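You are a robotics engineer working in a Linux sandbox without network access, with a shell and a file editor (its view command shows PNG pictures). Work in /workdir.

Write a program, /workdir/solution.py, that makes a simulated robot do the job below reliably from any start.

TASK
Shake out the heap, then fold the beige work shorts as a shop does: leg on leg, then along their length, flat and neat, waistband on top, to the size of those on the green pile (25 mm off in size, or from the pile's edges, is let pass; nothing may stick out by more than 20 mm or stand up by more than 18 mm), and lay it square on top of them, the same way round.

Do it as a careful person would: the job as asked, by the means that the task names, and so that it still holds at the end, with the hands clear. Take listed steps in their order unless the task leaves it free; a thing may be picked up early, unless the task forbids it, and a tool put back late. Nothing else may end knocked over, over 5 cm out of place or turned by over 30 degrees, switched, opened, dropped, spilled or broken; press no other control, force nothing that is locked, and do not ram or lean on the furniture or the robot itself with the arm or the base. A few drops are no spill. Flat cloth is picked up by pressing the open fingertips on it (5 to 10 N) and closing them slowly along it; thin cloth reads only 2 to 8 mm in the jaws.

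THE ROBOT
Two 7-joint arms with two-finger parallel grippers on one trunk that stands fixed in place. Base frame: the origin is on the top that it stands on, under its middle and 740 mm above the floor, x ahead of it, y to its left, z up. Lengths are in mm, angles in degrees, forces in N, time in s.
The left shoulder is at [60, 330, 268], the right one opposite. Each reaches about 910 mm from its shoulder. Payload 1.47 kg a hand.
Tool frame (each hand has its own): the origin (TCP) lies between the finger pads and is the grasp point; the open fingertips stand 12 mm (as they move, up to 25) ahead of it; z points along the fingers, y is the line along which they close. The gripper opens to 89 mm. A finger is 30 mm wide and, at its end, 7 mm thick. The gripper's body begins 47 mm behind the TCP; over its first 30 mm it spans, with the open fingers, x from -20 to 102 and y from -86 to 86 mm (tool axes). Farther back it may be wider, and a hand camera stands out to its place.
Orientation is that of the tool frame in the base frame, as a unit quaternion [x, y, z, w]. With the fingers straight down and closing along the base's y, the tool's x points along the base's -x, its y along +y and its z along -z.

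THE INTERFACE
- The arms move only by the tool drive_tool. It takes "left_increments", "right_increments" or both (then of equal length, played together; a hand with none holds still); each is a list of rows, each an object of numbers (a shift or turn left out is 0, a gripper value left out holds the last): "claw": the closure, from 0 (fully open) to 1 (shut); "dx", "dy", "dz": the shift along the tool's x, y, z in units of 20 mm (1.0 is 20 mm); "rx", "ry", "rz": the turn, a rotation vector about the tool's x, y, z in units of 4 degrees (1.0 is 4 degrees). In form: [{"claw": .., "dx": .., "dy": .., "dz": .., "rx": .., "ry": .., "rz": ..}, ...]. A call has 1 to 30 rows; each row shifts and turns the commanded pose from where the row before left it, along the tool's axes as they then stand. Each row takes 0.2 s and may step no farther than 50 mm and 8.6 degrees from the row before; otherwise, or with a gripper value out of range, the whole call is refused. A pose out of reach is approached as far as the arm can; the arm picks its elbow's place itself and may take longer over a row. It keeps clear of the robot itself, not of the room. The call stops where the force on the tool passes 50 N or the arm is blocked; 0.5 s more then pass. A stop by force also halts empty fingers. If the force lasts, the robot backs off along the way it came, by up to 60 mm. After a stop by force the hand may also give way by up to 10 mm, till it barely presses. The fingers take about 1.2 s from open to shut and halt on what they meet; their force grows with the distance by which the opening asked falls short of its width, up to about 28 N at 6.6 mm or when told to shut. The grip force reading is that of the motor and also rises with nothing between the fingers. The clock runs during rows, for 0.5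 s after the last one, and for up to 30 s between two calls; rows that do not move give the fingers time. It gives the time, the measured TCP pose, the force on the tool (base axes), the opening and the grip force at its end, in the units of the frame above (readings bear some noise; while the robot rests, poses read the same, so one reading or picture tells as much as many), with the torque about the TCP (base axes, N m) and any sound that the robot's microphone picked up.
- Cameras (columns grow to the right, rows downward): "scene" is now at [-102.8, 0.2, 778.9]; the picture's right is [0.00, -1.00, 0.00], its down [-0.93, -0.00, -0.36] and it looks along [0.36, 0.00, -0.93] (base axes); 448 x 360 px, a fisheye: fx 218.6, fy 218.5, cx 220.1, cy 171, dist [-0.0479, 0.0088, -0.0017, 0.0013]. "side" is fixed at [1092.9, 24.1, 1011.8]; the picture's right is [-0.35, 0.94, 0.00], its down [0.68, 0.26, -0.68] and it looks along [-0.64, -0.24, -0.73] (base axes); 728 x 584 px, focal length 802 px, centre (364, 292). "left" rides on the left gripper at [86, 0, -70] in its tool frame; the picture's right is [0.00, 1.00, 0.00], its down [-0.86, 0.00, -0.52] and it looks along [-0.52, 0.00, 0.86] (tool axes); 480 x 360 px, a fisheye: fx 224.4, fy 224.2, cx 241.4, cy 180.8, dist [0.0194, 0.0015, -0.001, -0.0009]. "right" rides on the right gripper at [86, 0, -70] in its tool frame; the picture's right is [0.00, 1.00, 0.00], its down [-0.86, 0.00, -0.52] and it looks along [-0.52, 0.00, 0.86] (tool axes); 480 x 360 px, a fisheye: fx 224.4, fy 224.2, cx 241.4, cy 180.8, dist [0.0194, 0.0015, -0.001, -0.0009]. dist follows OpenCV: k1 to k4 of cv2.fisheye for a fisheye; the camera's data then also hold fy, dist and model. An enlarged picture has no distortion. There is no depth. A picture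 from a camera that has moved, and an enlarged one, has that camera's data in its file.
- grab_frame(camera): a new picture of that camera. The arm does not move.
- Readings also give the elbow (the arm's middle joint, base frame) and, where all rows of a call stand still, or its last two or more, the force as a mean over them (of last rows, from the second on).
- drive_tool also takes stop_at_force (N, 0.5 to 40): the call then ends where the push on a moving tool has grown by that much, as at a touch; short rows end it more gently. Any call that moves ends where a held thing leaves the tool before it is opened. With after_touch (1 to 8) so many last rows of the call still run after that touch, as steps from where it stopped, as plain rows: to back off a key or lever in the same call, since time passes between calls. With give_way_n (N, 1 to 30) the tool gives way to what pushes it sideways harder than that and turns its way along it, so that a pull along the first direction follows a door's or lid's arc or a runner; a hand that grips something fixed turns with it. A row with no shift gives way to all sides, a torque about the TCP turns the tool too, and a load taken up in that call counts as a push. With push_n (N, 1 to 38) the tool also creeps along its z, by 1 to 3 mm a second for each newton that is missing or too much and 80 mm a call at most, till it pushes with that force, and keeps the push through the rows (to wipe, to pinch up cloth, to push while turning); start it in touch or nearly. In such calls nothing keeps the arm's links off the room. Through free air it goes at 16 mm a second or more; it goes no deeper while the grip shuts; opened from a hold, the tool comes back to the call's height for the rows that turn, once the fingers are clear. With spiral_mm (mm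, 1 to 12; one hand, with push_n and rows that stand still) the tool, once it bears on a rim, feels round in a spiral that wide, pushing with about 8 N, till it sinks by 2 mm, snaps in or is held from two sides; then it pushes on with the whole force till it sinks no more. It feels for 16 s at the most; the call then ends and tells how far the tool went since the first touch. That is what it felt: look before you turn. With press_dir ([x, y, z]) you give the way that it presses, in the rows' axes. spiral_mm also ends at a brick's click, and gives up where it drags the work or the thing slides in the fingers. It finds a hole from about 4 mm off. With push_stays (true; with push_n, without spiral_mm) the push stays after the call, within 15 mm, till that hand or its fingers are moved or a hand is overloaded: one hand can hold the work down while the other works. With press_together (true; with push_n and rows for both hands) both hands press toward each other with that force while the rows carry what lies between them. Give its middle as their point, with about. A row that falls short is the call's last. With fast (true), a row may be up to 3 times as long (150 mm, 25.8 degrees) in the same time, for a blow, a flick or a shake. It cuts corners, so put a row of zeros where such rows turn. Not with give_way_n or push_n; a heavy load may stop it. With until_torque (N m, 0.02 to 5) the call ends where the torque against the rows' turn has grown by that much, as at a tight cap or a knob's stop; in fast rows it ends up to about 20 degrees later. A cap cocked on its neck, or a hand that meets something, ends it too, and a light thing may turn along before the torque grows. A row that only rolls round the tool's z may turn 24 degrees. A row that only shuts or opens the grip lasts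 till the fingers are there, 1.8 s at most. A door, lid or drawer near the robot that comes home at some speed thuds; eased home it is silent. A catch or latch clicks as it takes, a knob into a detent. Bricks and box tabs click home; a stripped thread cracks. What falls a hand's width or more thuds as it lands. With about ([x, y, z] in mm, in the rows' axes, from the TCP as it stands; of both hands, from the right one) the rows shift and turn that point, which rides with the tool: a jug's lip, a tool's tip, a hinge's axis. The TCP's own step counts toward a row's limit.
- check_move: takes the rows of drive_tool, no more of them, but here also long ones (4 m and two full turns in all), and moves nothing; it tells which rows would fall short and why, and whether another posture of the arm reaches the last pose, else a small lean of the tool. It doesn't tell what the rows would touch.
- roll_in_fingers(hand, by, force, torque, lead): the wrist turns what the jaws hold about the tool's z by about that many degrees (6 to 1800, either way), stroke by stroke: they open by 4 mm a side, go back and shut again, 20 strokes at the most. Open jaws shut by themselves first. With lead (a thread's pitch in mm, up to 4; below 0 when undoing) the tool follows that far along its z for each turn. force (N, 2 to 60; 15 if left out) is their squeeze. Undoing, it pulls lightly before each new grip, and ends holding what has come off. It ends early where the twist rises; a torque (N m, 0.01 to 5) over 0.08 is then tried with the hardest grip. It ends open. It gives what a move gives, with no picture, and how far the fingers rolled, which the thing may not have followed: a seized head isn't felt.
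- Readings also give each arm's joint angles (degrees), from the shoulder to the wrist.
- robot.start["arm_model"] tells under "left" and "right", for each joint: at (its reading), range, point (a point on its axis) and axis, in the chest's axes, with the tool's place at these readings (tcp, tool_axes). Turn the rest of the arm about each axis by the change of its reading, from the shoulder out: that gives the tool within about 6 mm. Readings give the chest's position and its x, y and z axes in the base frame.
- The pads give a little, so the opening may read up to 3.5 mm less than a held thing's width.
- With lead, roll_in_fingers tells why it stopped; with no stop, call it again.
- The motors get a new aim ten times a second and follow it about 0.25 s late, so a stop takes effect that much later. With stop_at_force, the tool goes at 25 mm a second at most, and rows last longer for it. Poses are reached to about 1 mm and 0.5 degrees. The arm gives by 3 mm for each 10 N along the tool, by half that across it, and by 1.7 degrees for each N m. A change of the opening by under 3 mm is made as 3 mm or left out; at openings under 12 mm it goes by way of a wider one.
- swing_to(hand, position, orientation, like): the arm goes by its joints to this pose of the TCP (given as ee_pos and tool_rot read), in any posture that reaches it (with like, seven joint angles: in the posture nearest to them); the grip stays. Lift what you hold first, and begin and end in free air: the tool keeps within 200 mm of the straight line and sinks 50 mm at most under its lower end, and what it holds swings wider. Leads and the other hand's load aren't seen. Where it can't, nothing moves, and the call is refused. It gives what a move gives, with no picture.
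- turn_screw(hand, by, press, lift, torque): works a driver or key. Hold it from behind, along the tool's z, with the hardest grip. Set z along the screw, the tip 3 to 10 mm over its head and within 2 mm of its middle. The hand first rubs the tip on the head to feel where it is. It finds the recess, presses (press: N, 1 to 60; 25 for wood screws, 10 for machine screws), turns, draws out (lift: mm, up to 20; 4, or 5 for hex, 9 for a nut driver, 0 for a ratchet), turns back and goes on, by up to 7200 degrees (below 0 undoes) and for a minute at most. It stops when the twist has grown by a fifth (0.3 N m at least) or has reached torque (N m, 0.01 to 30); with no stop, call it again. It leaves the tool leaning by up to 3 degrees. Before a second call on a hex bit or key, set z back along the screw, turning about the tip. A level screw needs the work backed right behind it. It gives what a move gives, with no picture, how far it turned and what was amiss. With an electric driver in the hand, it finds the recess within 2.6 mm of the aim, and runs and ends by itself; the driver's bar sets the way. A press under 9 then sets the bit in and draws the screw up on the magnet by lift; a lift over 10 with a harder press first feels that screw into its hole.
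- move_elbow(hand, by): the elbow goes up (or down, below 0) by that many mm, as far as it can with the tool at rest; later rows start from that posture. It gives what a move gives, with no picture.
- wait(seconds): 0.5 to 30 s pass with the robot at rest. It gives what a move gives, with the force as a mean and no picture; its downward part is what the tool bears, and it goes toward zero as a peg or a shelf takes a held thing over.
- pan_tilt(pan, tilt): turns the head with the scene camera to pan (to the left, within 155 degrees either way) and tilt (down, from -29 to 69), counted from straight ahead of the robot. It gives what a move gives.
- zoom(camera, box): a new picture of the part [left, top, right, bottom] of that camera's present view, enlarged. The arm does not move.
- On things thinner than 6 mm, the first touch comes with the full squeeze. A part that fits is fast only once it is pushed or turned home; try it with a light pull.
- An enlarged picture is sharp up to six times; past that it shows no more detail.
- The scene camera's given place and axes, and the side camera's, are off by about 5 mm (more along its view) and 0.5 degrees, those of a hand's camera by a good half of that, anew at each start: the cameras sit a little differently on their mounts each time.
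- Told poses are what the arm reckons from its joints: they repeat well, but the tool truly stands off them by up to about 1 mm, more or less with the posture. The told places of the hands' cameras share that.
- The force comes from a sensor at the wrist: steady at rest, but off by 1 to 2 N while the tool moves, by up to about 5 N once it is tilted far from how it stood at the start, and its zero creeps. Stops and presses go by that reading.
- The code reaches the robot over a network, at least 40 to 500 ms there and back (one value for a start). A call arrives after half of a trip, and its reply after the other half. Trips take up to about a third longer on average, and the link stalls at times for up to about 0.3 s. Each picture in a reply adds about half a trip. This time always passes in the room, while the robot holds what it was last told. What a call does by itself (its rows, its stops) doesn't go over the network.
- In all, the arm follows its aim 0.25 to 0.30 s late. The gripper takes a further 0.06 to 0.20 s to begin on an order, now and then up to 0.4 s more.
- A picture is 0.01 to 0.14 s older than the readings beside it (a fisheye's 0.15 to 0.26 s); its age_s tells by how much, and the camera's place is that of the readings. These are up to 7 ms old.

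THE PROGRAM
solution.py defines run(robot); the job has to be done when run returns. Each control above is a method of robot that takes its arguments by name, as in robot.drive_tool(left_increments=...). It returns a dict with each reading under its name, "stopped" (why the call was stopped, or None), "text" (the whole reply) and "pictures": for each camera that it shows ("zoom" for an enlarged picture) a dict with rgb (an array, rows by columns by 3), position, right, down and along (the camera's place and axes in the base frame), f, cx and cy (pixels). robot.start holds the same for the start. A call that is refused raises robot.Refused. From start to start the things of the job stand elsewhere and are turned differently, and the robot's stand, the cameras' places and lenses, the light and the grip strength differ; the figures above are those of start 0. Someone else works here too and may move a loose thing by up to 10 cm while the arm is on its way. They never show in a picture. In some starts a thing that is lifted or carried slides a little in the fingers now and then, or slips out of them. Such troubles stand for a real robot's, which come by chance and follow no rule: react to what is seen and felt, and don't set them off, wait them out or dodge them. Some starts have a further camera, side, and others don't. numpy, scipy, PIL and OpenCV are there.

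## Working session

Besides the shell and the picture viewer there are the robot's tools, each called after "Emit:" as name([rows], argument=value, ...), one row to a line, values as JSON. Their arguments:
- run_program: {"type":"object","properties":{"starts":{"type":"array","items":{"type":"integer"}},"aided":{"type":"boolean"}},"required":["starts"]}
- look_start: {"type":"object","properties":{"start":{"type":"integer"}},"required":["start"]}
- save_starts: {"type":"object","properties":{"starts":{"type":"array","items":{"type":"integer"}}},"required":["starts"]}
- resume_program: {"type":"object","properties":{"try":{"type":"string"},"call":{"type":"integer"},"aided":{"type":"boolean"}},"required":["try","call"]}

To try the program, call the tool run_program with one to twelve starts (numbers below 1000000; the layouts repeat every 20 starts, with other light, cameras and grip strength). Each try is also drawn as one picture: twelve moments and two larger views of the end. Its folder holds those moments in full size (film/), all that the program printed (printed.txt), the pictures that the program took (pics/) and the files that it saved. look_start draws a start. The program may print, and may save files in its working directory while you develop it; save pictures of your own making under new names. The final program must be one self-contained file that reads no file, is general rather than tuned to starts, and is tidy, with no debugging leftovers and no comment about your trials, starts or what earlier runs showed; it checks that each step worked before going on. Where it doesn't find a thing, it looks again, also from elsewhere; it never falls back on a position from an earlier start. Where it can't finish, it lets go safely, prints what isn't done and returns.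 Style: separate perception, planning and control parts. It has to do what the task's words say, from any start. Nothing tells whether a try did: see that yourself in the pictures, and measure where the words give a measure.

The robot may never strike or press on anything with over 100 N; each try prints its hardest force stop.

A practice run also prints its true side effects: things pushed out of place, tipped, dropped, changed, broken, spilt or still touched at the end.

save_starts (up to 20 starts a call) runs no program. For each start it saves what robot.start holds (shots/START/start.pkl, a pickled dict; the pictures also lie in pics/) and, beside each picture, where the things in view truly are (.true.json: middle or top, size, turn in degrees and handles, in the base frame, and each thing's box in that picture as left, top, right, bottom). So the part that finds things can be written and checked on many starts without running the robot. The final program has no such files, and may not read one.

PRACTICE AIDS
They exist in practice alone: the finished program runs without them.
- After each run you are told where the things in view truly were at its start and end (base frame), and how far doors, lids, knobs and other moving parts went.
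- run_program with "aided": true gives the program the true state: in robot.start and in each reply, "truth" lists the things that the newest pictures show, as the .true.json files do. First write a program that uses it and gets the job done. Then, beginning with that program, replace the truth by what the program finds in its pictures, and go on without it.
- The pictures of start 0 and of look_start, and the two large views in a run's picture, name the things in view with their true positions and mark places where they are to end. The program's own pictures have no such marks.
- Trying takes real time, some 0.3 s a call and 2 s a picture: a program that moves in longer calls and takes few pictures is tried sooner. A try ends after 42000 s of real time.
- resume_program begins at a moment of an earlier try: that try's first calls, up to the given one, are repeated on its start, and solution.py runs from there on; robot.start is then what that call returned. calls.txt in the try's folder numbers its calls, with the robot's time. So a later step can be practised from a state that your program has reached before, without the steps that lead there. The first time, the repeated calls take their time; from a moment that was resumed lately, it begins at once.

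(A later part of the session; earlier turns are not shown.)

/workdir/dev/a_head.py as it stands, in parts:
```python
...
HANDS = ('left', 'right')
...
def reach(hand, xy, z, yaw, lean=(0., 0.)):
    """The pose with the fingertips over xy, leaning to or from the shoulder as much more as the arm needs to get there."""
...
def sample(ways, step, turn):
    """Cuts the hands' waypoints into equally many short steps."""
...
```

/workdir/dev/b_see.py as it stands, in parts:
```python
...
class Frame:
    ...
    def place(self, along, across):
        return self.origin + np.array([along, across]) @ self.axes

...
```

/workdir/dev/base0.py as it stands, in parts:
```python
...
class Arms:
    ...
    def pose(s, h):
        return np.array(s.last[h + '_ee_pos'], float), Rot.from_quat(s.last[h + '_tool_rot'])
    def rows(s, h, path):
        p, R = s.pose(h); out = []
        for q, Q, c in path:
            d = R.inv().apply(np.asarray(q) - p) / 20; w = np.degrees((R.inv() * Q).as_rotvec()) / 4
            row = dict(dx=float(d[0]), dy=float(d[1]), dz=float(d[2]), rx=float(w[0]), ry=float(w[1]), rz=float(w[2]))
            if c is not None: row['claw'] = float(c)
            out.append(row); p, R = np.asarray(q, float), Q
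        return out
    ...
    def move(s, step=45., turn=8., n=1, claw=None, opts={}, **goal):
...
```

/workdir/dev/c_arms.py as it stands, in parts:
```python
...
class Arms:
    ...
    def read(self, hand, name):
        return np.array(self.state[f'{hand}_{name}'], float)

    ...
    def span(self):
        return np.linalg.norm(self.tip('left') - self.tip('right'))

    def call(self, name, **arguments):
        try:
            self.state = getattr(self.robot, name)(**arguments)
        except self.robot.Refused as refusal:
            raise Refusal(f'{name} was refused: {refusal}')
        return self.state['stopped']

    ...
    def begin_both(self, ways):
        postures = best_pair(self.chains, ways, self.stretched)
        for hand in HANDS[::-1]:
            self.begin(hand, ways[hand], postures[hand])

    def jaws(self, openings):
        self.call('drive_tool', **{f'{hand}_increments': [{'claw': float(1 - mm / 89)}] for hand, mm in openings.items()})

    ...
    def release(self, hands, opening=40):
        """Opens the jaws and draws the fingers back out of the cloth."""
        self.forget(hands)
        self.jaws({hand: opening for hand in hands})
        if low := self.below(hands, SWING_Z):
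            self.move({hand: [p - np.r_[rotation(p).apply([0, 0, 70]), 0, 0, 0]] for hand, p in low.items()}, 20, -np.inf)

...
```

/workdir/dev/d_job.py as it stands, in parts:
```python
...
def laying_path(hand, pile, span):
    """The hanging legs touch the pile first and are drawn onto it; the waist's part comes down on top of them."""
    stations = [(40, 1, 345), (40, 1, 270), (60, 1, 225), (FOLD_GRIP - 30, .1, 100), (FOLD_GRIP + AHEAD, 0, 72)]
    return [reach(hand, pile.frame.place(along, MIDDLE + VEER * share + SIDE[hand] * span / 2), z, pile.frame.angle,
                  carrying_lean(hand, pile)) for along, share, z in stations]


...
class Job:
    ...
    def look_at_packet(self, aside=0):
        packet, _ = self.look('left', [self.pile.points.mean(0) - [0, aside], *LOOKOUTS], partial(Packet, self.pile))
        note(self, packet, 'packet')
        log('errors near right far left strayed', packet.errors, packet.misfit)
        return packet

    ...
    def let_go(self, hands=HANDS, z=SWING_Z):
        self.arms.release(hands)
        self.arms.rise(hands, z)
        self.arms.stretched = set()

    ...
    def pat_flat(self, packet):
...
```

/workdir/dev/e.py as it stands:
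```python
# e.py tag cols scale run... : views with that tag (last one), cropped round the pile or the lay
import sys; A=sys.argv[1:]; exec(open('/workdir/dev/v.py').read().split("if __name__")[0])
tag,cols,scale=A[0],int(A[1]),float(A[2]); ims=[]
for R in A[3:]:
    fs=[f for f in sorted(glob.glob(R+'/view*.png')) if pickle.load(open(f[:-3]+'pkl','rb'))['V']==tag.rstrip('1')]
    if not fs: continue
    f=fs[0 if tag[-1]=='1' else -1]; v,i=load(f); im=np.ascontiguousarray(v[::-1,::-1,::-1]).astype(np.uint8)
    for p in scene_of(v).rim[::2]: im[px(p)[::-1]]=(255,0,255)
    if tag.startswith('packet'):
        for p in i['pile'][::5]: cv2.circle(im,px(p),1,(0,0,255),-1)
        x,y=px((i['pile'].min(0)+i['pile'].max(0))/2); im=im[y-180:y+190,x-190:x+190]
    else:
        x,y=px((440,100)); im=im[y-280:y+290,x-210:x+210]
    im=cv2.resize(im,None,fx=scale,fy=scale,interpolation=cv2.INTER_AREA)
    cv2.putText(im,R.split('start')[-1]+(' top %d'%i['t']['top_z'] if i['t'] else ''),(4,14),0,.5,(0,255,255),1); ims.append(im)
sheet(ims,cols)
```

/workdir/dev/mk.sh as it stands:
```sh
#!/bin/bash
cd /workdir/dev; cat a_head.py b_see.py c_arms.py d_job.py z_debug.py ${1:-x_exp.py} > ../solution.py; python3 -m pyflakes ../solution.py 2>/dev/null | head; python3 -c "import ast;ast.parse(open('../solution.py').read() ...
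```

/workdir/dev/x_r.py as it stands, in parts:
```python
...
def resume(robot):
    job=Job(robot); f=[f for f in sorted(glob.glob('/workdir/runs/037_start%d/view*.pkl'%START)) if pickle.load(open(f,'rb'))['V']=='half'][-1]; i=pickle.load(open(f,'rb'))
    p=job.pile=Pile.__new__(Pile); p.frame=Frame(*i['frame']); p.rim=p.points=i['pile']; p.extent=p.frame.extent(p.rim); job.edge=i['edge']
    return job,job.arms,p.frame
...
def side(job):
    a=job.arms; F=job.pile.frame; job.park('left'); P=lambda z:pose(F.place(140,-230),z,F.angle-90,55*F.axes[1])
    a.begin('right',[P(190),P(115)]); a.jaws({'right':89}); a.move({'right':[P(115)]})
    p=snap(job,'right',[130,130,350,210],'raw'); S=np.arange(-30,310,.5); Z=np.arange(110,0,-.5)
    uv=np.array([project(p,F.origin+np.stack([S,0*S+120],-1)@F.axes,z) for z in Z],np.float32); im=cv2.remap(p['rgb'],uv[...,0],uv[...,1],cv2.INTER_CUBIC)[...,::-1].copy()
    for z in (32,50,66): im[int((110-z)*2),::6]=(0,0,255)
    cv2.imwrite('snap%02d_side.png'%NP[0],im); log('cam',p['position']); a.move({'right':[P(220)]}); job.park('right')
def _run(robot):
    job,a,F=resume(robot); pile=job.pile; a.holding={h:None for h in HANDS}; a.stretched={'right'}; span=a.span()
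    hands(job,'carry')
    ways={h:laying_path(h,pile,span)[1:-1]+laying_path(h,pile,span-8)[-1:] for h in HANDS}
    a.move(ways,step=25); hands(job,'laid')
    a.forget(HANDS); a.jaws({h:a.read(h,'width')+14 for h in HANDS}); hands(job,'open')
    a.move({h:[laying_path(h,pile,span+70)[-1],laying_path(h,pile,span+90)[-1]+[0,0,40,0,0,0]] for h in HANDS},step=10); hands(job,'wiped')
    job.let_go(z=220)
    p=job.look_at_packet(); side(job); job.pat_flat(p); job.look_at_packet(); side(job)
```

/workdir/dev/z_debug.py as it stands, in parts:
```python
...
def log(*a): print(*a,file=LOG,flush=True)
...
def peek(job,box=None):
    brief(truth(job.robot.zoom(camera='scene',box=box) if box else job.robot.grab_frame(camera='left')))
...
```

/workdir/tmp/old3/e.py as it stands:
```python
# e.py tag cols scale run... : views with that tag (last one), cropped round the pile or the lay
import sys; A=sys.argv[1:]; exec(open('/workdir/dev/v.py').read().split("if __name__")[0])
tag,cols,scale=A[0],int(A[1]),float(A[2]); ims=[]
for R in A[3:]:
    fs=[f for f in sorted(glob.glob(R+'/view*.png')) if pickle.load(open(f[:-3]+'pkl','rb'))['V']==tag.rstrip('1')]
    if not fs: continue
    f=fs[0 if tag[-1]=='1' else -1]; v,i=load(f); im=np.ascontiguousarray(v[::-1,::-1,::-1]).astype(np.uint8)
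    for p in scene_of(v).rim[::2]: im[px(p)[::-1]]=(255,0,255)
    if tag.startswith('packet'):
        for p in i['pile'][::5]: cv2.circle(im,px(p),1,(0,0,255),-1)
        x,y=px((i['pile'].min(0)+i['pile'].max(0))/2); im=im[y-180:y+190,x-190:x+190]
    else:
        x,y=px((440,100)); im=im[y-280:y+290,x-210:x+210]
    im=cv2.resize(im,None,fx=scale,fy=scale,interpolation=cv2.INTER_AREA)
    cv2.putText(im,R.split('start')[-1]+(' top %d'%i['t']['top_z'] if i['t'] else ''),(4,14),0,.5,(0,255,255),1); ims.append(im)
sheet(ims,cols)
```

```bash
cd /workdir; for s in 037_start101 037_start102 037_start110 037_start116 033_start33 035_start79 037_start112 037_start113 037_start105 037_start114 033_start22 033_start32 033_start23 033_start41; do echo == $s; awk '/^F2/{f=1} f{print; n++} n>22{exit}' runs/$s/log.txt | grep -v "swing\|pair_room" | sed 's/ |.*//; s/r=[0-9]* //; s/L\[.*R\[/R[/' | sed -n '1p;3p;6,9p' | cut -c1-150; done
```

```text
== 037_start101
F2 [array([423.9, -23.4]), array([423.8, 226.1])]
confirm right [423.9 -23.4] [-0.4 -0.6] 20
t=228.5 drive R[422, -16, 40, 5, -1, 5] F[-0.3 -0.2  0.2] w31.5 g0 m105 
t=232.2 drive R[422, -6, 29, 5, 0, 5] F[-0.5 -2.2  6.6] w8.8 g24 m105 
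t=233.5 drive R[421, -6, 34, 5, -1, 5] F[ 0.2 -0.4  0.6] w8.0 g22 m105 
t=236.5 drive R[433, -6, 349, 0, 1, 6] F[ 0.1  0.2 -1. ] w8.0 g22 m83 
== 037_start102
F2 [array([441.2, -67. ]), array([454.4, 189.7])]
confirm right [441.2 -67. ] [0.4 0. ] 20
t=279.5 drive R[442, -60, 40, -4, 0, 5] F[ 0.  -0.3  0.4] w32.5 g0 m105 
t=283.4 drive R[444, -50, 29, -4, 1, 5] F[-0.4 -1.3  6.3] w10.5 g24 m105 
t=284.4 drive R[443, -50, 34, -4, 1, 5] F[ 0.6 -0.4  0.7] w10.0 g23 m105 
t=288.3 drive R[454, -49, 349, -3, -1, 6] F[ 0.1 -0.1 -1.1] w10.0 g22 m72 
== 037_start110
F2 [array([425.4,  -5. ]), array([423. , 241.3])]
confirm right [425.4  -5. ] [ 0.1 -3. ] 20
t=297.3 drive R[425, 0, 40, 5, 0, 5] F[-0.1  0.   0.2] w32.4 g0 m105 
t=301.6 drive R[425, 10, 30, 5, 0, 5] F[-0.6 -1.4  7. ] w9.2 g26 m105 
t=302.8 drive R[423, 10, 34, 5, -1, 5] F[ 0.2 -0.2  0.4] w7.9 g22 m105 
t=306.2 drive R[435, 12, 350, 1, 0, 6] F[-0.2  0.3 -1.3] w7.9 g22 m93 
== 037_start116
F2 [array([428.6, -22. ]), array([432.5, 238.4])]
confirm right [428.6 -22. ] [-0.1  0.1] 20
t=351.2 drive R[428, -15, 39, -1, 0, 5] F[ 0.  -0.7 -0.3] w31.5 g0 m105 
t=359.3 drive R[430, -4, 29, -2, 0, 5] F[ 0.  -1.6  7. ] w9.5 g26 m105 
t=360.1 drive R[428, -5, 33, -2, 0, 5] F[ 0.6 -0.2  0.2] w9.1 g25 m105 
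t=361.5 drive R[428, -4, 33, -2, 0, 5] F[ 0.5 -0.3  0.2] w9.1 g24 m105 
== 033_start33
F2 [array([447.5, -60. ]), array([451.2, 202.9])]
confirm right [447.5 -60. ] [-0.5 -1. ] 20
t=174.8 drive R[447, -54, 40, -4, 0, 5] F[-0.5  0.4  0.4] w31.5 g0 m105 
t=178.8 drive R[449, -44, 29, -4, 1, 5] F[-0.3 -0.8  5.6] w10.0 g24 m105 
t=179.6 drive R[448, -44, 33, -4, 0, 5] F[-0.3  0.3  0.4] w9.5 g22 m105 
t=182.6 drive R[458, -42, 350, -1, -1, 6] F[-0.6  0.5 -0.9] w9.5 g22 m76 
== 035_start79
F2 [array([445.6, -51. ]), array([451.8, 197.9])]
confirm right [445.6 -51. ] [0.6 3.8] 20
t=224.7 drive R[446, -40, 40, 0, 0, 5] F[-0.6 -0.3 -0.1] w31.7 g0 m105 
t=228.7 drive R[448, -29, 29, 0, 0, 5] F[-0.9 -0.9  6.9] w10.1 g23 m105 
t=229.5 drive R[446, -30, 32, 0, 0, 5] F[ 0.  -0.3 -0.1] w9.1 g20 m105 
t=232.5 drive R[457, -35, 349, -1, -1, 6] F[-0.4 -0.1 -1.6] w9.1 g21 m77 
== 037_start112
F2 [array([426.5, -43.1]), array([435.9, 214.3])]
confirm right [426.5 -43.1] [-0.4  2.2] 20
t=229.8 drive R[427, -35, 40, -2, 0, 5] F[-0.3 -0.2  0.8] w32.3 g0 m105 
t=233.9 drive R[429, -23, 31, -2, 1, 5] F[ 0.4 -1.   7.1] w6.4 g16 m105 
t=235.0 drive R[427, -23, 36, -2, 0, 5] F[0.1 1.  2. ] w3.8 g10 m105 
t=236.4 drive R[427, -24, 35, -2, 0, 5] F[-0.3 -0.4  0.7] w6.4 g0 m105 
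== 037_start113
F2 [array([435.3, -39.1]), array([446.5, 222.3])]
confirm right [435.3 -39.1] [-0.3 -0.9] 20
t=409.1 drive R[436, -34, 40, -5, 1, 5] F[ 0.2  0.  -0.3] w31.6 g0 m105 
t=413.1 drive R[439, -22, 27, -5, 1, 5] F[-0.6 -1.8  7.7] w2.4 g28 m105 
t=413.8 drive R[437, -23, 32, -5, 1, 5] F[ 0.3 -0.5  0. ] w2.4 g28 m105 
t=416.8 drive R[446, -22, 349, -2, 0, 6] F[ 0.3  0.6 -1. ] w2.4 g28 m81 
== 037_start105
F2 [array([423.2,  -5. ]), array([428.5, 242.1])]
confirm right [423.2  -5. ] [-0.1 -2. ] 20
t=218.2 drive R[422, 0, 39, 0, 0, 5] F[-0.2 -0.3  0.2] w31.7 g0 m105 
t=222.5 drive R[425, 12, 31, 0, 0, 5] F[ 0.7 -1.6  7.3] w6.4 g24 m105 
t=223.8 drive R[423, 11, 36, 0, 0, 5] F[0.6 0.5 2.5] w4.8 g18 m105 
t=227.3 drive R[433, 12, 349, -1, 0, 6] F[ 0.   0.2 -0.8] w4.4 g17 m92 
== 037_start114
F2 [array([428.2, -20. ]), array([422.1, 242.2])]
confirm right [428.2 -20. ] [-0.  1.] 20
t=358.1 drive R[429, -12, 39, -1, 0, 5] F[0.3 0.7 0.9] w32.4 g0 m105 
t=366.2 drive R[431, -1, 28, 0, 0, 5] F[-0.5 -0.9  7.2] w6.8 g20 m105 
t=367.2 drive R[429, -2, 33, 0, 0, 5] F[0.6 0.9 0.5] w2.9 g8 m105 
t=368.5 drive R[429, -2, 33, 0, 0, 5] F[0.4 0.6 0.5] w5.6 g1 m105 
== 033_start22
F2 [array([447.1, -49. ]), array([453.4, 203.6])]
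confirm right [447.1 -49. ] [-0.4 -2. ] 20
t=232.4 drive R[447, -44, 39, -4, 0, 5] F[-0.1  0.1  0.2] w31.7 g0 m105 
t=236.6 drive R[450, -34, 28, -4, 1, 5] F[ 0.5 -2.3  5.6] w4.0 g28 m105 
t=238.1 drive R[447, -34, 33, -4, 0, 5] F[ 0.2 -0.4  0.3] w4.0 g28 m105 
t=241.4 drive R[458, -32, 349, -1, -1, 6] F[-0.1  0.8 -0.7] w4.0 g28 m80 
== 033_start32
F2 [array([424.5, -15.3]), array([425.7, 237.2])]
confirm right [424.5 -15.3] [-0.1 -0.8] 20
t=184.8 drive R[424, -10, 40, 9, -1, 5] F[ 0.3  0.  -0.1] w32.3 g0 m105 
t=189.1 drive R[424, 4, 31, 8, 0, 5] F[0.1 1.7 7.8] w3.7 g28 m105 
t=189.9 drive R[422, 1, 34, 8, -1, 5] F[ 0.9  0.2 -0.1] w3.7 g28 m105 
t=193.8 drive R[435, 2, 350, 0, 0, 6] F[ 0.5  0.3 -1.6] w3.7 g28 m89 
== 033_start23
F2 [array([452.5, -69.1]), array([462.4, 187.4])]
confirm right [452.5 -69.1] [-0.2 -0.9] 20
t=361.7 drive R[452, -62, 39, -2, 0, 5] F[ 0.  -0.1  0.6] w32.4 g0 m105 
t=369.8 drive R[454, -52, 28, -2, 0, 5] F[-0.5 -1.7  7.9] w2.8 g12 m105 
t=370.7 drive R[452, -52, 32, -2, 0, 5] F[ 0.5 -0.6  0.5] w2.4 g12 m105 
t=372.2 drive R[452, -52, 32, -2, 0, 5] F[ 0.2 -0.4  0.6] w5.2 g0 m105 
== 033_start41
F2 [array([430.5, -16. ]), array([426.2, 241.9])]
confirm right [430.5 -16. ] [-0.  0.] 20
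t=285.4 drive R[431, -10, 40, 0, 0, 5] F[ 0.4 -0.1  0. ] w31.4 g0 m105 
t=289.2 drive R[433, 2, 30, 0, 0, 5] F[ 0.7 -2.8  7.8] w6.7 g17 m105 
t=290.8 drive R[431, 3, 36, 0, 0, 5] F[0.1 0.7 4.3] w3.7 g26 m105 
t=294.9 drive R[439, 1, 347, 1, 1, 5] F[ 0.2  0.  -1.6] w3.3 g26 m88 
```

```bash
cd /workdir; ls runs/037_start102/pics | tail -40 | tr '\n' ' '; sed -n 160,190p runs/037_start102/calls.txt | cut -c1-120
```

```text
160 255.8 s zoom
161 258.2 s swing_to
162 260.8 s swing_to
163 262.3 s drive_tool
164 262.4 s grab_frame
165 263.9 s zoom
166 264.1 s zoom
167 269.2 s swing_to
168 271.5 s swing_to
169 272.8 s drive_tool
170 272.9 s grab_frame
171 273.1 s zoom
172 274.6 s grab_frame
173 274.8 s zoom
174 277.8 s drive_tool
175 279.5 s drive_tool
176 283.4 s drive_tool
177 284.4 s drive_tool
178 288.3 s drive_tool
179 290.4 s drive_tool
180 293.7 s drive_tool
181 297.6 s drive_tool
182 299.1 s drive_tool
183 300.5 s drive_tool
184 302.0 s drive_tool
185 305.4 s swing_to
186 307.8 s swing_to
187 309.5 s drive_tool
188 309.6 s grab_frame
189 311.0 s zoom
190 314.5 s swing_tols: cannot access 'runs/037_start102/pics': No such file or directory
```

```bash
cd /workdir; python3 dev/e.py packet 4 1.15 runs/037_start{101,102,110,116,114,112,113,105}; python3 - <<'E'
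import cv2,numpy as np
im=cv2.imread('/workdir/tmp/m.png'); print(im.shape)
lab=cv2.cvtColor(im,cv2.COLOR_BGR2LAB); lab[...,0]=cv2.createCLAHE(4,(16,8)).apply(lab[...,0]); cv2.imwrite('/workdir/tmp/m.png',cv2.cvtColor(lab,cv2.COLOR_LAB2BGR))
E
```

```text
(850, 1748, 3)
```

View /workdir/tmp/m.png

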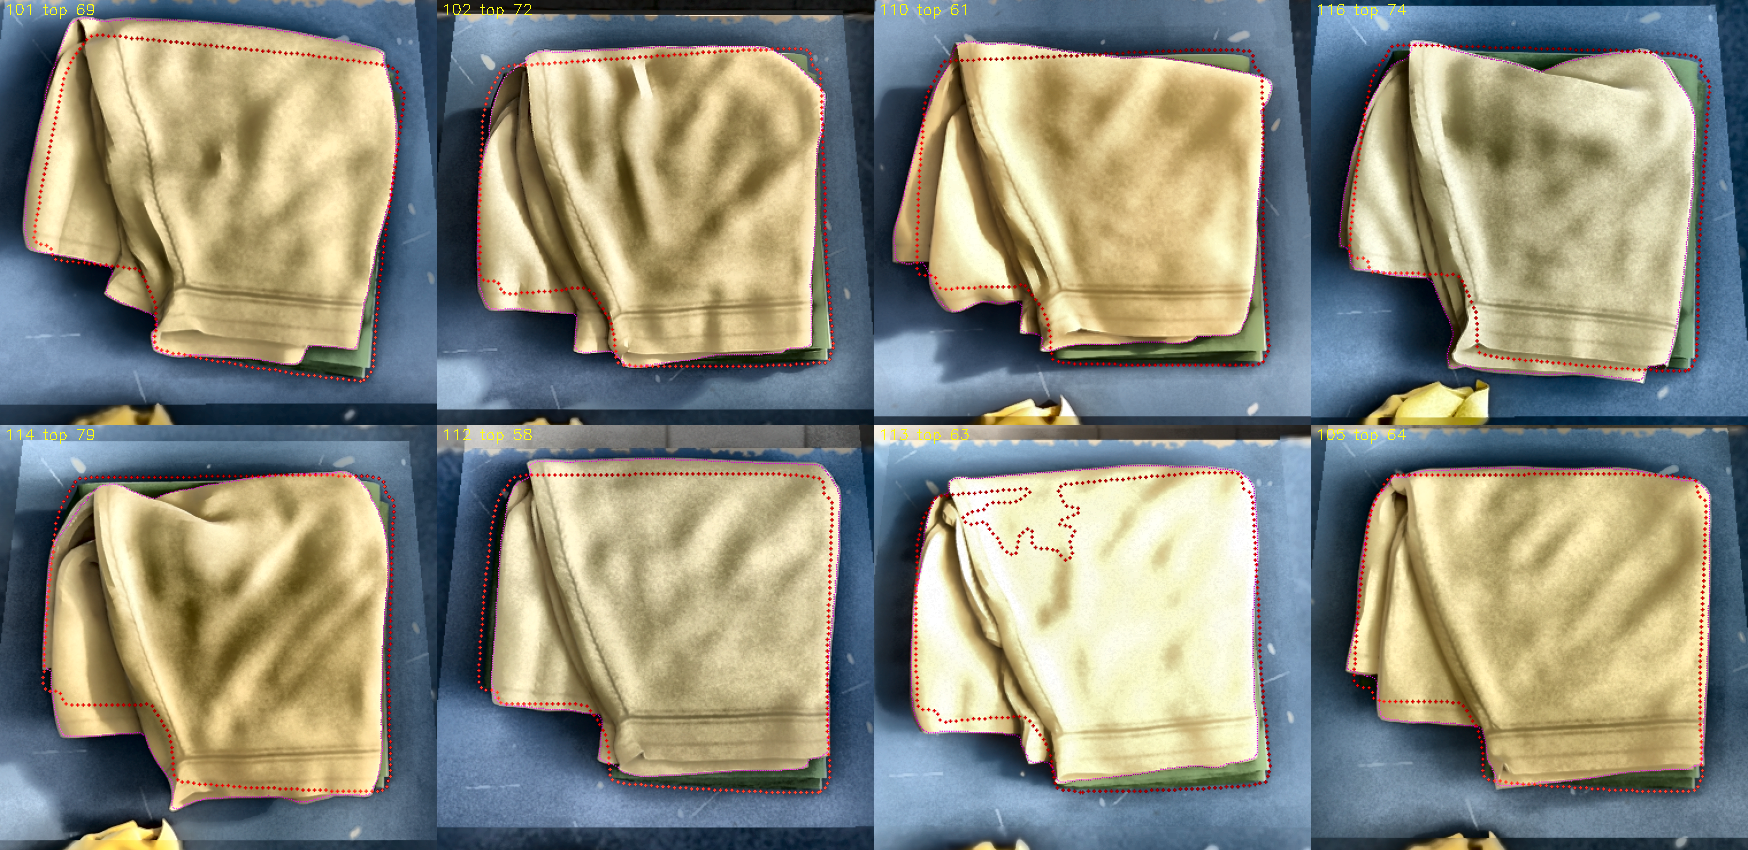

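```bash
cd /workdir; cat > tmp/cl.py <<'E'
import cv2,numpy as np,sys
im=cv2.imread('/workdir/tmp/m.png')
lab=cv2.cvtColor(im,cv2.COLOR_BGR2LAB); lab[...,0]=cv2.createCLAHE(4,(im.shape[1]//110,im.shape[0]//110)).apply(lab[...,0]); cv2.imwrite('/workdir/tmp/m.png',cv2.cvtColor(lab,cv2.COLOR_LAB2BGR))
E
python3 dev/e.py half 4 .9 runs/037_start{101,102,110,116,114,112,113,105}; python3 tmp/cl.py
```

```text
(no output)
```

View /workdir/tmp/m.png

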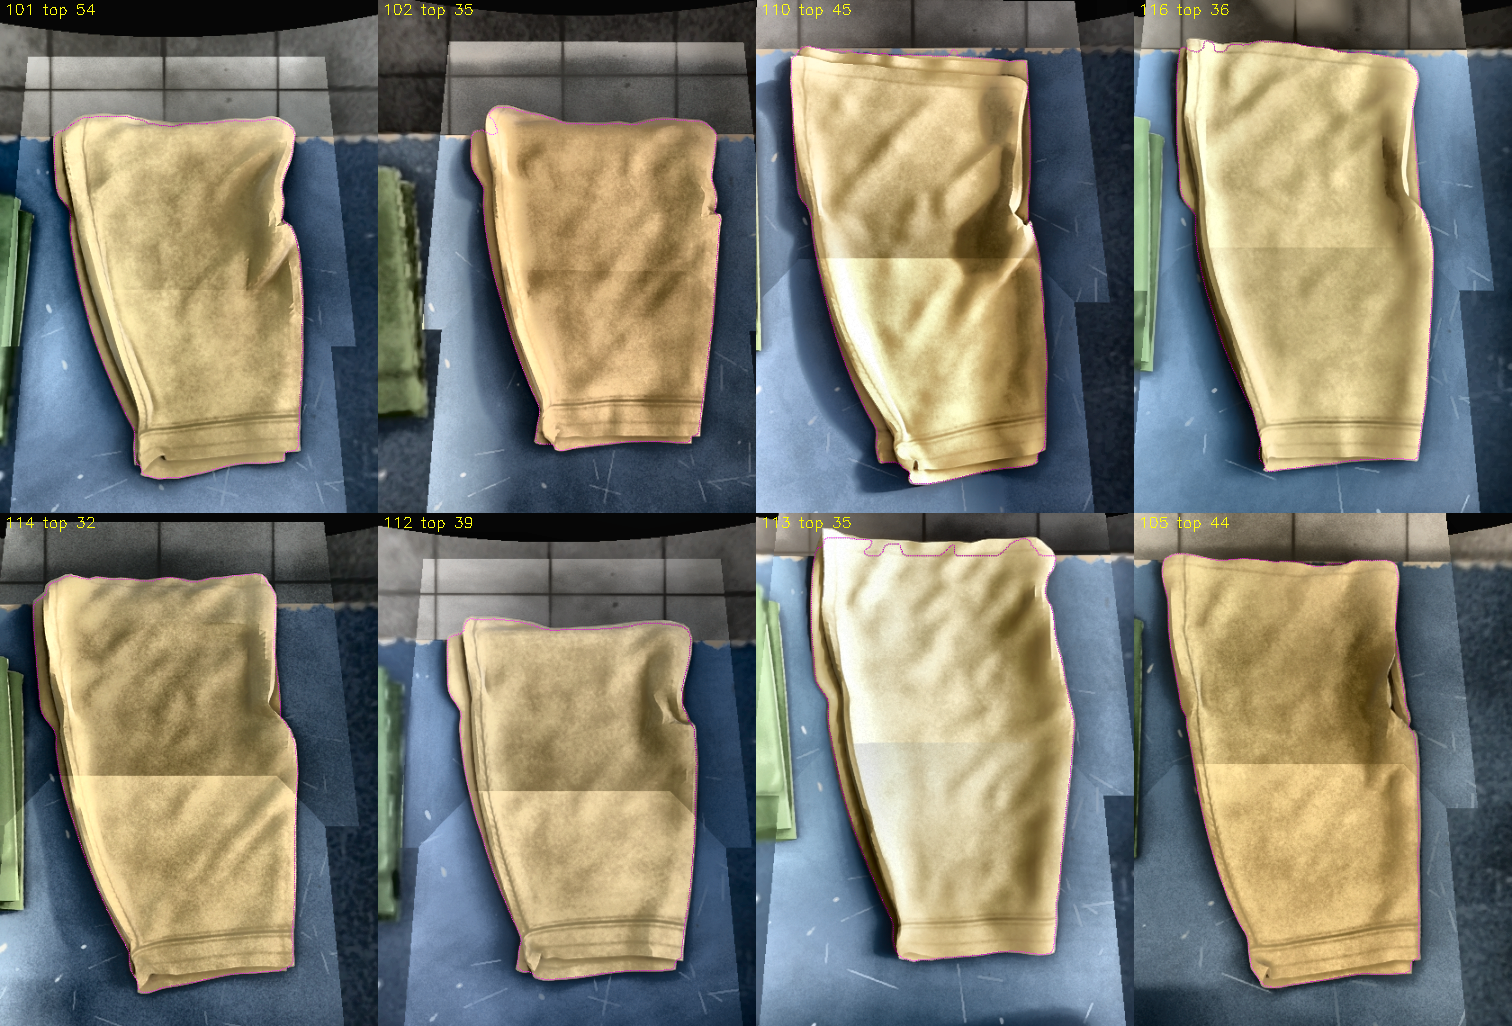

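```bash
cd /workdir; for s in 037_start102 037_start114 037_start116 037_start101 037_start110; do echo == $s; awk '/^F2/{f=1} f{print; n++} n>34{exit}' runs/$s/log.txt | grep -v "swing\|pair_room" | sed 's/ |.* gap/ gap/; s/r=[0-9]* //' | awk '/^span/{f=1} f{print; n++} n>4{exit}' | cut -c1-190; grep "^pile" runs/$s/log.txt | tail -1; done; awk '/^F2/{f=1} f{print; n++} n>22{exit}' runs/037_start114/log.txt | sed 's/ R\[.*//' | cut -c1-150
```

```text
== 037_start102
span 220.82286731799547
t=293.7 drive L[285, 528, 345, 2, 1, -25] F[ 0.  -1.3 -2.2] w4.0 g28 m126 R[292, 289, 345, 3, 3, 14] F[-0.2  0.4 -1. ] w10.0 g22 m105  gap 102
t=297.6 drive L[473, 522, 73, 2, 1, -25] F[-0.8 -1.1  1.4] w4.0 g28 m111 R[481, 285, 73, 2, 5, 14] F[-1.   1.1  0.5] w10.0 g22 m105  gap 101
t=299.1 drive L[473, 522, 72, 2, 1, -25] F[-0.1  0.1 -0.2] w40.0 g0 m111 R[481, 284, 73, 2, 5, 14] F[-0.3 -0.8  0.2] w40.0 g0 m105  gap 102
t=300.5 drive L[472, 552, 135, 2, 1, -25] F[-0.1  0.1 -0.8] w40.0 g0 m101 R[474, 267, 140, 2, 5, 14] F[-0.4 -0.4 -0.2] w40.0 g0 m105  gap 148
pile [255.4 269.4] 2.5 [ -0.6  -0.8 274.5 302.9]
== 037_start114
span 211.785246248533
t=391.8 drive L[327, 551, 346, 0, 0, -25] F[-0.4 -0.7 -0.7] w5.2 g28 m111 R[322, 318, 345, -1, 6, 20] F[0.7 1.8 0.1] w2.3 g28 m105  gap 104
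t=395.7 drive L[514, 535, 73, 0, 0, -25] F[-2.2 -2.   4.6] w5.2 g27 m122 R[507, 304, 73, 0, 10, 21] F[-0.1  3.   1. ] w2.3 g28 m105  gap 104
t=397.8 drive L[514, 535, 73, 0, 0, -25] F[-0.4 -1.1  2.4] w40.0 g0 m122 R[507, 304, 73, 0, 10, 21] F[0.2 1.  1. ] w39.6 g0 m105  gap 105
t=399.2 drive L[514, 564, 136, 0, 0, -25] F[-0.3  0.4  1. ] w40.0 g0 m115 R[494, 279, 137, 0, 10, 21] F[0.  1.2 0.1] w39.6 g0 m105  gap 159
pile [283.5 298.6] -0.5 [ -0.8  -1.4 274.  301.8]
== 037_start116
span 199.78650207207085
t=392.5 drive L[366, 546, 346, -2, -1, -25] F[-0.4 -1.9 -0.4] w6.1 g20 m98 R[353, 324, 343, -3, 8, 23] F[ 0.2  1.1 -0.9] w9.1 g24 m105  gap 99
t=396.6 drive L[551, 524, 73, -3, -1, -25] F[-2.6 -2.4  4.2] w6.1 g20 m127 R[535, 306, 74, -2, 14, 25] F[-0.5  2.2  0.5] w9.1 g24 m105  gap 100
t=398.5 drive L[551, 525, 74, -3, -1, -25] F[-0.8 -0.6  1.9] w39.9 g0 m127 R[536, 304, 72, -2, 14, 24] F[ 0.3 -0.8  0. ] w39.9 g0 m105  gap 101
t=400.2 drive L[552, 555, 136, -3, -1, -25] F[-0.8 -0.5  1.3] w39.9 g0 m121 R[519, 275, 134, -2, 14, 24] F[ 0.4 -0.5  0. ] w39.9 g0 m105  gap 163
pile [312.7 302. ] -2.5 [ -1.   -1.1 275.8 305. ]
== 037_start101
span 219.26901859284786
t=242.1 drive L[302, 561, 346, -7, -3, -25] F[ 0.4 -0.1 -1.5] w5.2 g28 m96 R[273, 325, 346, -7, 5, 18] F[ 0.3  0.  -0.6] w8.0 g22 m105  gap 107
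t=246.1 drive L[488, 525, 73, -7, -3, -25] F[-0.4 -0.4  1.3] w5.2 g28 m116 R[456, 292, 72, -7, 4, 12] F[-0.7  0.9  0.8] w8.0 g22 m105  gap 97
t=247.5 drive L[488, 525, 73, -7, -3, -25] F[ 0.  -0.3  0.5] w39.9 g0 m117 R[457, 291, 72, -7, 4, 12] F[-0.1 -0.5  0.5] w39.5 g0 m105  gap 96
t=248.9 drive L[491, 554, 136, -7, -3, -25] F[ 0.1  0.1 -0.2] w40.2 g0 m109 R[451, 277, 140, -7, 4, 12] F[-0.1 -0.2 -0.3] w39.9 g0 m105  gap 141
pile [231.1 312.8] -7.0 [ -0.5  -1.5 276.1 304.2]
== 037_start110
span 223.37603340471014
t=312.0 drive L[375, 577, 345, 1, 0, -25] F[ 1.6 -1.7 -1.3] w3.6 g28 m82 R[375, 331, 346, 1, 9, 26] F[ 0.   1.  -0.1] w2.9 g8 m105  gap 126
t=316.1 drive L[564, 568, 73, 1, 1, -25] F[ 0.8 -0.6  0.6] w3.6 g28 m133 R[559, 321, 73, 1, 20, 32] F[-1.1  0.8  0.8] w2.9 g9 m105  gap 140
t=317.8 drive L[564, 568, 73, 1, 1, -25] F[ 1.3 -0.5  0.3] w39.6 g0 m133 R[559, 320, 72, 1, 20, 32] F[ 0.  -0.1  0.3] w40.0 g0 m105  gap 141
t=319.4 drive L[564, 598, 137, 1, 1, -25] F[ 1.3 -0.5  0.1] w39.6 g0 m128 R[537, 283, 127, 1, 20, 32] F[ 0.1  0.1 -0.1] w40.0 g0 m105  gap 206
pile [339.3 318.6] 1.0 [ -0.9  -1.2 273.7 302.7]
F2 [array([428.2, -20. ]), array([422.1, 242.2])]
pair_room [70.  70.  13.9] {'left': array([ 44.4, -24. , -36.6, 145.9,  -6.2,  50.1,  26.2]), 'right': array([ 38.1,   2.4,  -0. , 123.3,   5. ,  51.3
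t=348.6 r=6334 swing L[330, 471, 400, 0, 0, 0] F[-0.1  0.3  0.7] w80.0 g0 m149
t=350.3 r=6336 swing L[418, 259, 180, 12, 2, -9] F[-0.6  0.   0.4] w80.0 g0 m126
t=351.6 r=6337 drive L[418, 259, 180, 13, 2, -10] F[-0.3  0.2  0.4] w69.9 g0 m126
confirm right [428.2 -20. ] [-0.  1.] 20
confirm left [422.1 242.2] [-1.3  4.9] 20
t=356.5 r=6347 drive L[418, 259, 180, 13, 2, -10] F[-0.4  0.3  0.4] w40.8 g0 m126
t=358.1 r=6356 drive L[422, 240, 40, 13, 2, -10] F[-0.5  0.1  0.7] w40.8 g0 m110
t=366.2 r=6601 drive L[428, 218, 28, 13, 2, -10] F[-1.6 -0.2  6.3] w3.2 g4 m117
t=367.2 r=6630 drive L[427, 219, 33, 13, 2, -10] F[-0.5  0.4  0.4] w3.2 g4 m115
t=368.5 r=6660 drive L[427, 219, 33, 13, 2, -10] F[-0.4  0.4  0.5] w6.0 g0 m115
t=369.7 r=6690 drive L[427, 219, 33, 13, 2, -10] F[-0.6  0.4  0.4] w2.3 g27 m115
MISS [('left', Bite(opening=np.float64(41.0), inset=np.float64(13.5), sweep=np.float64(18.5), tilt=10.0, thickness=3.3), array(2.3))]
t=371.1 r=6728 drive L[427, 219, 33, 13, 2, -10] F[-0.5  0.3  0.4] w39.6 g0 m115
t=372.6 r=6766 drive L[425, 231, 102, 13, 2, -10] F[-0.4  0.1  0.5] w39.6 g0 m113
t=373.6 r=6791 drive L[417, 264, 180, 12, 2, -10] F[0.  0.3 1.2] w39.6 g0 m125
t=375.1 r=6825 drive L[417, 264, 180, 12, 2, -9] F[-0.1  0.1  0.7] w69.5 g0 m125
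confirm left [420.9 247.1] [  3.2 -14.4] 20
t=377.8 r=6896 drive L[417, 264, 180, 12, 2, -9] F[-0.2  0.   0.7] w40.4 g0 m125
t=379.4 r=6936 drive L[427, 225, 40, 13, 2, -10] F[-0.1 -0.1  0.8] w40.4 g0 m111
t=383.1 r=7036 drive L[432, 204, 29, 13, 2, -10] F[0.1 0.3 5.9] w6.4 g16 m117
t=383.9 r=7062 drive L[430, 204, 34, 13, 2, -10] F[-0.2  0.4  0.5] w6.0 g16 m115
```

```bash
cd /workdir; cat > tmp/t_pin.py <<'E'
import re,glob
for R in sorted(glob.glob('runs/03[1-7]_start*')):
    try: L=open(R+'/log.txt').read().split('\n')
    except: continue
    prev=None; tag=''
    for l in L:
        if l[:2] in('F1','F2') or l.startswith(('first','second','far tip')): tag=l[:2]
        if l.startswith('span'): tag=''
        if l.startswith('confirm left'): c=re.findall(r'\[[^\]]*\]',l)[-1]
        if l.startswith('t='):
            t=float(l[2:].split()[0]); m=re.findall(r'[LR](\[[^\]]*\]) F(\[[^\]]*\]) w([\d.]+) g(\d+)',l)
            if len(m)==2:
              if prev and tag=='F2' and 38<=eval(prev[1][0][0])[2]<=42 and eval(m[0][0])[2]<36: print(R[5:],'%.1f'%(t-prev[0]),c,prev[1][0],'->',m[0],'|',m[1][1:])
              prev=(t,m)
E
python3 tmp/t_pin.py | tr -d "'"
```

```text
031_start0 4.5 [0.4 0. ] ([406, 248, 40, 12, 2, -10], [-0.1  0.   0.3], 54.3, 0) -> ([413, 220, 28, 12, 2, -10], [-1.7  2.3  8.7], 4.8, 19) | ([ 0.6 -2.4  7.5], 4.4, 28)
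031_start1 4.3 [ 0.6 -3.6] ([414, 240, 40, 9, 1, -10], [-0.1  0.2  0.4], 44.9, 0) -> ([419, 217, 28, 9, 2, -10], [-0.3  2.1  5.5], 4.8, 26) | ([-0.5 -1.6  7.4], 6.5, 16)
031_start10 4.4 [ 1.  -5.3] ([418, 218, 40, 13, 2, -10], [0.3 0.2 0.2], 47.6, 0) -> ([426, 193, 28, 13, 2, -10], [0.6 1.7 6.9], 6.6, 20) | ([ 0.  -2.6  7.3], 3.9, 26)
031_start4 4.1 [-0.3 -0.3] ([421, 217, 40, 9, 2, -10], [0.7 0.5 1.1], 41.6, 0) -> ([426, 195, 28, 9, 2, -10], [0.9 1.  5.8], 7.2, 17) | ([-0.9 -0.4  7.7], 8.4, 26)
031_start5 4.0 [ 0.7 -5.2] ([417, 227, 39, 9, 2, -10], [0.2 0.1 0.4], 49.9, 0) -> ([424, 200, 28, 9, 2, -10], [1.  0.9 5.3], 3.1, 28) | ([-0.2  1.   6.6], 3.6, 28)
031_start7 8.0 [ 0.6 -2.2] ([458, 159, 40, 7, 1, -10], [0.  0.  0.1], 47.2, 0) -> ([462, 135, 29, 7, 2, -10], [-0.5  1.2  6.7], 6.0, 21) | ([ 0.3 -2.   6.8], 6.8, 14)
031_start8 8.2 [ 1.  -5.6] ([447, 197, 40, 12, 2, -10], [-0.1  0.3 -0.1], 55.2, 0) -> ([456, 169, 27, 12, 3, -10], [-0.1  1.3  6.7], 6.4, 16) | ([-0.2 -1.5  6.8], 4.8, 8)
033_start22 4.2 [ 0.3 -1.1] ([456, 195, 40, 10, 2, -10], [ 0.1  0.3 -0.5], 41.9, 0) -> ([461, 174, 28, 10, 2, -10], [-0.8  2.4  7. ], 5.6, 18) | ([ 0.5 -2.3  5.6], 4.0, 28)
033_start23 8.1 [-0.3  8.7] ([464, 186, 40, 7, 1, -10], [0.3 0.5 0. ], 44.0, 0) -> ([468, 164, 28, 7, 2, -10], [0.6 2.  6.3], 4.0, 28) | ([-0.5 -1.7  7.9], 2.8, 12)
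033_start23 3.9 [  0.1 -11. ] ([465, 176, 41, 7, 1, -10], [0.2 0.4 0.1], 43.6, 0) -> ([468, 153, 28, 7, 1, -10], [-0.6  2.   7.2], 4.0, 28) | ([ 0.3 -0.6  0.6], 2.4, 28)
033_start32 4.3 [-0.8  5.1] ([427, 235, 40, 10, 2, -10], [-0.5  0.1  0. ], 43.5, 0) -> ([432, 212, 28, 10, 2, -10], [0.5 1.3 4.9], 4.1, 28) | ([0.1 1.7 7.8], 3.7, 28)
033_start33 4.0 [-0.5  1.2] ([452, 196, 41, 11, 2, -10], [ 0.1 -0.2 -0.3], 42.5, 0) -> ([457, 172, 29, 11, 2, -10], [-0.3 -1.   7.8], 4.8, 18) | ([-0.3 -0.8  5.6], 10.0, 24)
033_start39 4.1 [-0.8  3.9] ([444, 214, 40, 14, 2, -10], [0.  0.1 0.1], 40.8, 0) -> ([452, 192, 27, 14, 3, -10], [ 0.4 -0.4  7.5], 3.6, 28) | ([-0.9 -2.3  7.4], 4.1, 27)
033_start39 4.1 [  2.3 -10.3] ([448, 205, 39, 14, 2, -9], [0.1 0.1 0.3], 40.8, 0) -> ([454, 183, 28, 14, 3, -10], [-0.1  2.3  7. ], 3.6, 28) | ([-0.1 -0.5  0.3], 3.6, 28)
033_start39 4.2 [ 0.4 -1. ] ([447, 202, 41, 14, 2, -10], [0.7 0.2 0.9], 40.8, 0) -> ([454, 181, 28, 14, 2, -10], [-0.3  1.8  7.1], 3.6, 28) | ([-0.3 -0.3  0.4], 3.6, 28)
033_start41 3.8 [-0.1  0.7] ([428, 236, 40, 14, 2, -10], [-0.5  0.   0. ], 40.3, 0) -> ([436, 215, 28, 14, 3, -10], [0.1 0.5 7.4], 4.1, 26) | ([ 0.7 -2.8  7.8], 6.7, 17)
034_start49 8.2 [ 0.5 -0.9] ([421, 226, 40, 14, 2, -10], [-0.2 -0.3  0.1], 41.2, 0) -> ([428, 205, 28, 14, 3, -10], [1.3 0.9 6.8], 4.3, 9) | ([0.3 1.  6.8], 4.3, 28)
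035_start73 8.0 [-1.2  3.5] ([444, 209, 40, 12, 2, -10], [ 0.4 -0.2 -0.2], 41.0, 0) -> ([450, 188, 30, 12, 3, -10], [0.8 2.1 6.7], 6.1, 15) | ([ 1.3 -0.6  7.7], 3.6, 28)
035_start79 4.0 [-0.8  1.7] ([452, 193, 40, 12, 2, -10], [-0.1  0.1 -0.5], 40.8, 0) -> ([458, 171, 28, 12, 2, -10], [-0.7  0.7  7.4], 4.1, 28) | ([-0.9 -0.9  6.9], 10.1, 23)
037_start101 3.7 [-1.  4.] ([425, 222, 40, 11, 2, -10], [ 0.2  0.2 -0.2], 45.1, 0) -> ([432, 198, 28, 10, 2, -10], [1.5 1.  5.4], 5.9, 16) | ([-0.5 -2.2  6.6], 8.8, 24)
037_start102 3.9 [-0.9  4. ] ([454, 186, 40, 9, 1, -10], [-0.2 -0.1 -0.1], 41.5, 0) -> ([459, 163, 27, 9, 2, -10], [0.2 2.1 7.7], 4.0, 28) | ([-0.4 -1.3  6.3], 10.5, 24)
037_start105 4.3 [-0.3 -0.7] ([430, 232, 40, 9, 1, -10], [-0.3  0.1  0.3], 46.0, 0) -> ([435, 208, 28, 9, 2, -10], [-0.6  2.1  5.5], 4.4, 28) | ([ 0.7 -1.6  7.3], 6.4, 24)
037_start109 4.1 [-0.3  0.5] ([435, 217, 41, 11, 2, -10], [ 0.4  0.2 -0.1], 40.8, 0) -> ([440, 195, 28, 11, 2, -10], [-0.7  1.5  6.9], 3.6, 26) | ([-0.7 -1.9  6.9], 4.0, 25)
037_start110 4.3 [-0.8  4.9] ([423, 238, 40, 12, 2, -10], [0.2 0.  0. ], 43.9, 0) -> ([430, 215, 27, 12, 2, -10], [-0.1  2.6  8.3], 3.6, 28) | ([-0.6 -1.4  7. ], 9.2, 26)
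037_start112 4.1 [-0.3  3.6] ([437, 210, 40, 10, 2, -10], [-0.2 -0.2  0.2], 41.3, 0) -> ([442, 190, 28, 10, 2, -10], [0.2 1.2 6.7], 3.8, 28) | ([ 0.4 -1.   7.1], 6.4, 16)
037_start113 4.0 [-1.   3.2] ([447, 218, 40, 12, 2, -10], [-0.4  0.1  0.5], 43.6, 0) -> ([454, 194, 28, 12, 3, -10], [0.8 0.6 6.4], 4.0, 28) | ([-0.6 -1.8  7.7], 2.4, 28)
037_start114 8.1 [-1.3  4.9] ([422, 240, 40, 13, 2, -10], [-0.5  0.1  0.7], 40.8, 0) -> ([428, 218, 28, 13, 2, -10], [-1.6 -0.2  6.3], 3.2, 4) | ([-0.5 -0.9  7.2], 6.8, 20)
037_start114 3.7 [  3.2 -14.4] ([427, 225, 40, 13, 2, -10], [-0.1 -0.1  0.8], 40.4, 0) -> ([432, 204, 29, 13, 2, -10], [0.1 0.3 5.9], 6.4, 16) | ([0.5 0.9 0.9], 2.3, 28)
037_start116 8.1 [-0.9  6.7] ([434, 236, 40, 10, 2, -10], [-0.6 -0.6  1.2], 45.2, 0) -> ([439, 212, 28, 10, 2, -10], [1. 1. 7.], 3.0, 9) | ([ 0.  -1.6  7. ], 9.5, 26)
037_start116 8.1 [  3.6 -13. ] ([438, 223, 40, 9, 2, -10], [-0.1  0.   0.9], 45.6, 0) -> ([443, 199, 28, 9, 2, -10], [0.3 0.9 7.1], 6.8, 13) | ([ 0.3 -0.3  0.2], 9.1, 24)
```

```bash
cd /workdir; python3 - <<'E'
s=open('dev/x_r.py').read()
s=s[:s.index('def _run')]
s+='''
def LEAN(h,F): return {'left':-15,'right':15}[h]*F.axes[1]
def at_(h,F,al,ac,z): return reach(h,F.place(al,ac),z,F.angle,LEAN(h,F))
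def pin(job,h,al,ac,force=8):
    a=job.arms; F=job.pile.frame
    a.move({h:[at_(h,F,al,ac,115),at_(h,F,al,ac,70)]}); a.call('drive_tool',push_n=force,push_stays=True,**{h+'_increments':[{'dz':0.}]*5})
def stroke(job,h,al,c0,c1,force=3,al1=None):
    a=job.arms; F=job.pile.frame; al1=al1 or al
    a.move({h:[at_(h,F,al,c0,115),at_(h,F,al,c0,68)]})
    path=sample({h:np.array([a.pose(h),at_(h,F,al1,c1,68)])},12,8)[h]
    a.call('drive_tool',push_n=force,**{h+'_increments':[{'dz':0.}]*3+a.rows(h,path)})
    a.move({h:[at_(h,F,al1,c1,115)]})
def both(job,l,r):
    a=job.arms; F=job.pile.frame; a.stretched={'right'}
    a.begin_both({h:[at_(h,F,224,c,z) for z in (200,65)] for h,c in (('left',l),('right',r))}); a.jaws({h:0 for h in HANDS})
def _run(robot):
    job,a,F=resume(robot); pile=job.pile; a.holding={h:None for h in HANDS}; a.stretched={'right'}; span=a.span()
    a.move({h:laying_path(h,pile,span)[1:] for h in HANDS},step=25)
    a.release(HANDS); a.jaws({h:0 for h in HANDS}); peek(job)
    pin(job,'right',224,25)
    for al in (220,250,188): stroke(job,'left',al,125,255); peek(job)
    job.let_go(z=220); p=job.look_at_packet()
    both(job,230,0); pin(job,'left',224,225)
    for al in (220,250): stroke(job,'right',al,120,5); peek(job)
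    job.let_go(z=220); p=job.look_at_packet(); side(job)
    job.pat_flat(p); job.look_at_packet()
'''
open('dev/x_r.py','w').write(s)
E
dev/mk.sh x_r.py
```

```text
(no output)
```

Emit:
resume_program(try="037_start102", call=180, aided=true)

```text
start 102: the program ran to its end; ended at 469 s after 91 calls; force stops 0; side effects: none; picture: runs/040_start102/film.png
truly, at the start (base frame, mm): beige work shorts middle [338.0, -270.0, 30.0], its own corners (two of the hem, then the upper outer ends) [[388.0, -273.0, 1.0], [369.0, -163.0, 1.0], [251.0, -155.0, 4.0], [244.0, -299.0, 3.0]], the middle of its top edge [304.0, -193.0, 1.0], 19% lying open
truly, at the end (base frame, mm): beige work shorts middle [414.0, 553.0, 39.0], its own corners (two of the hem, then the upper outer ends) [[311.0, 592.0, 19.0], [281.0, 583.0, 3.0], [255.0, 529.0, 22.0], [283.0, 556.0, 41.0]], the middle of its top edge [412.0, 426.0, 49.0], 25% lying open
```

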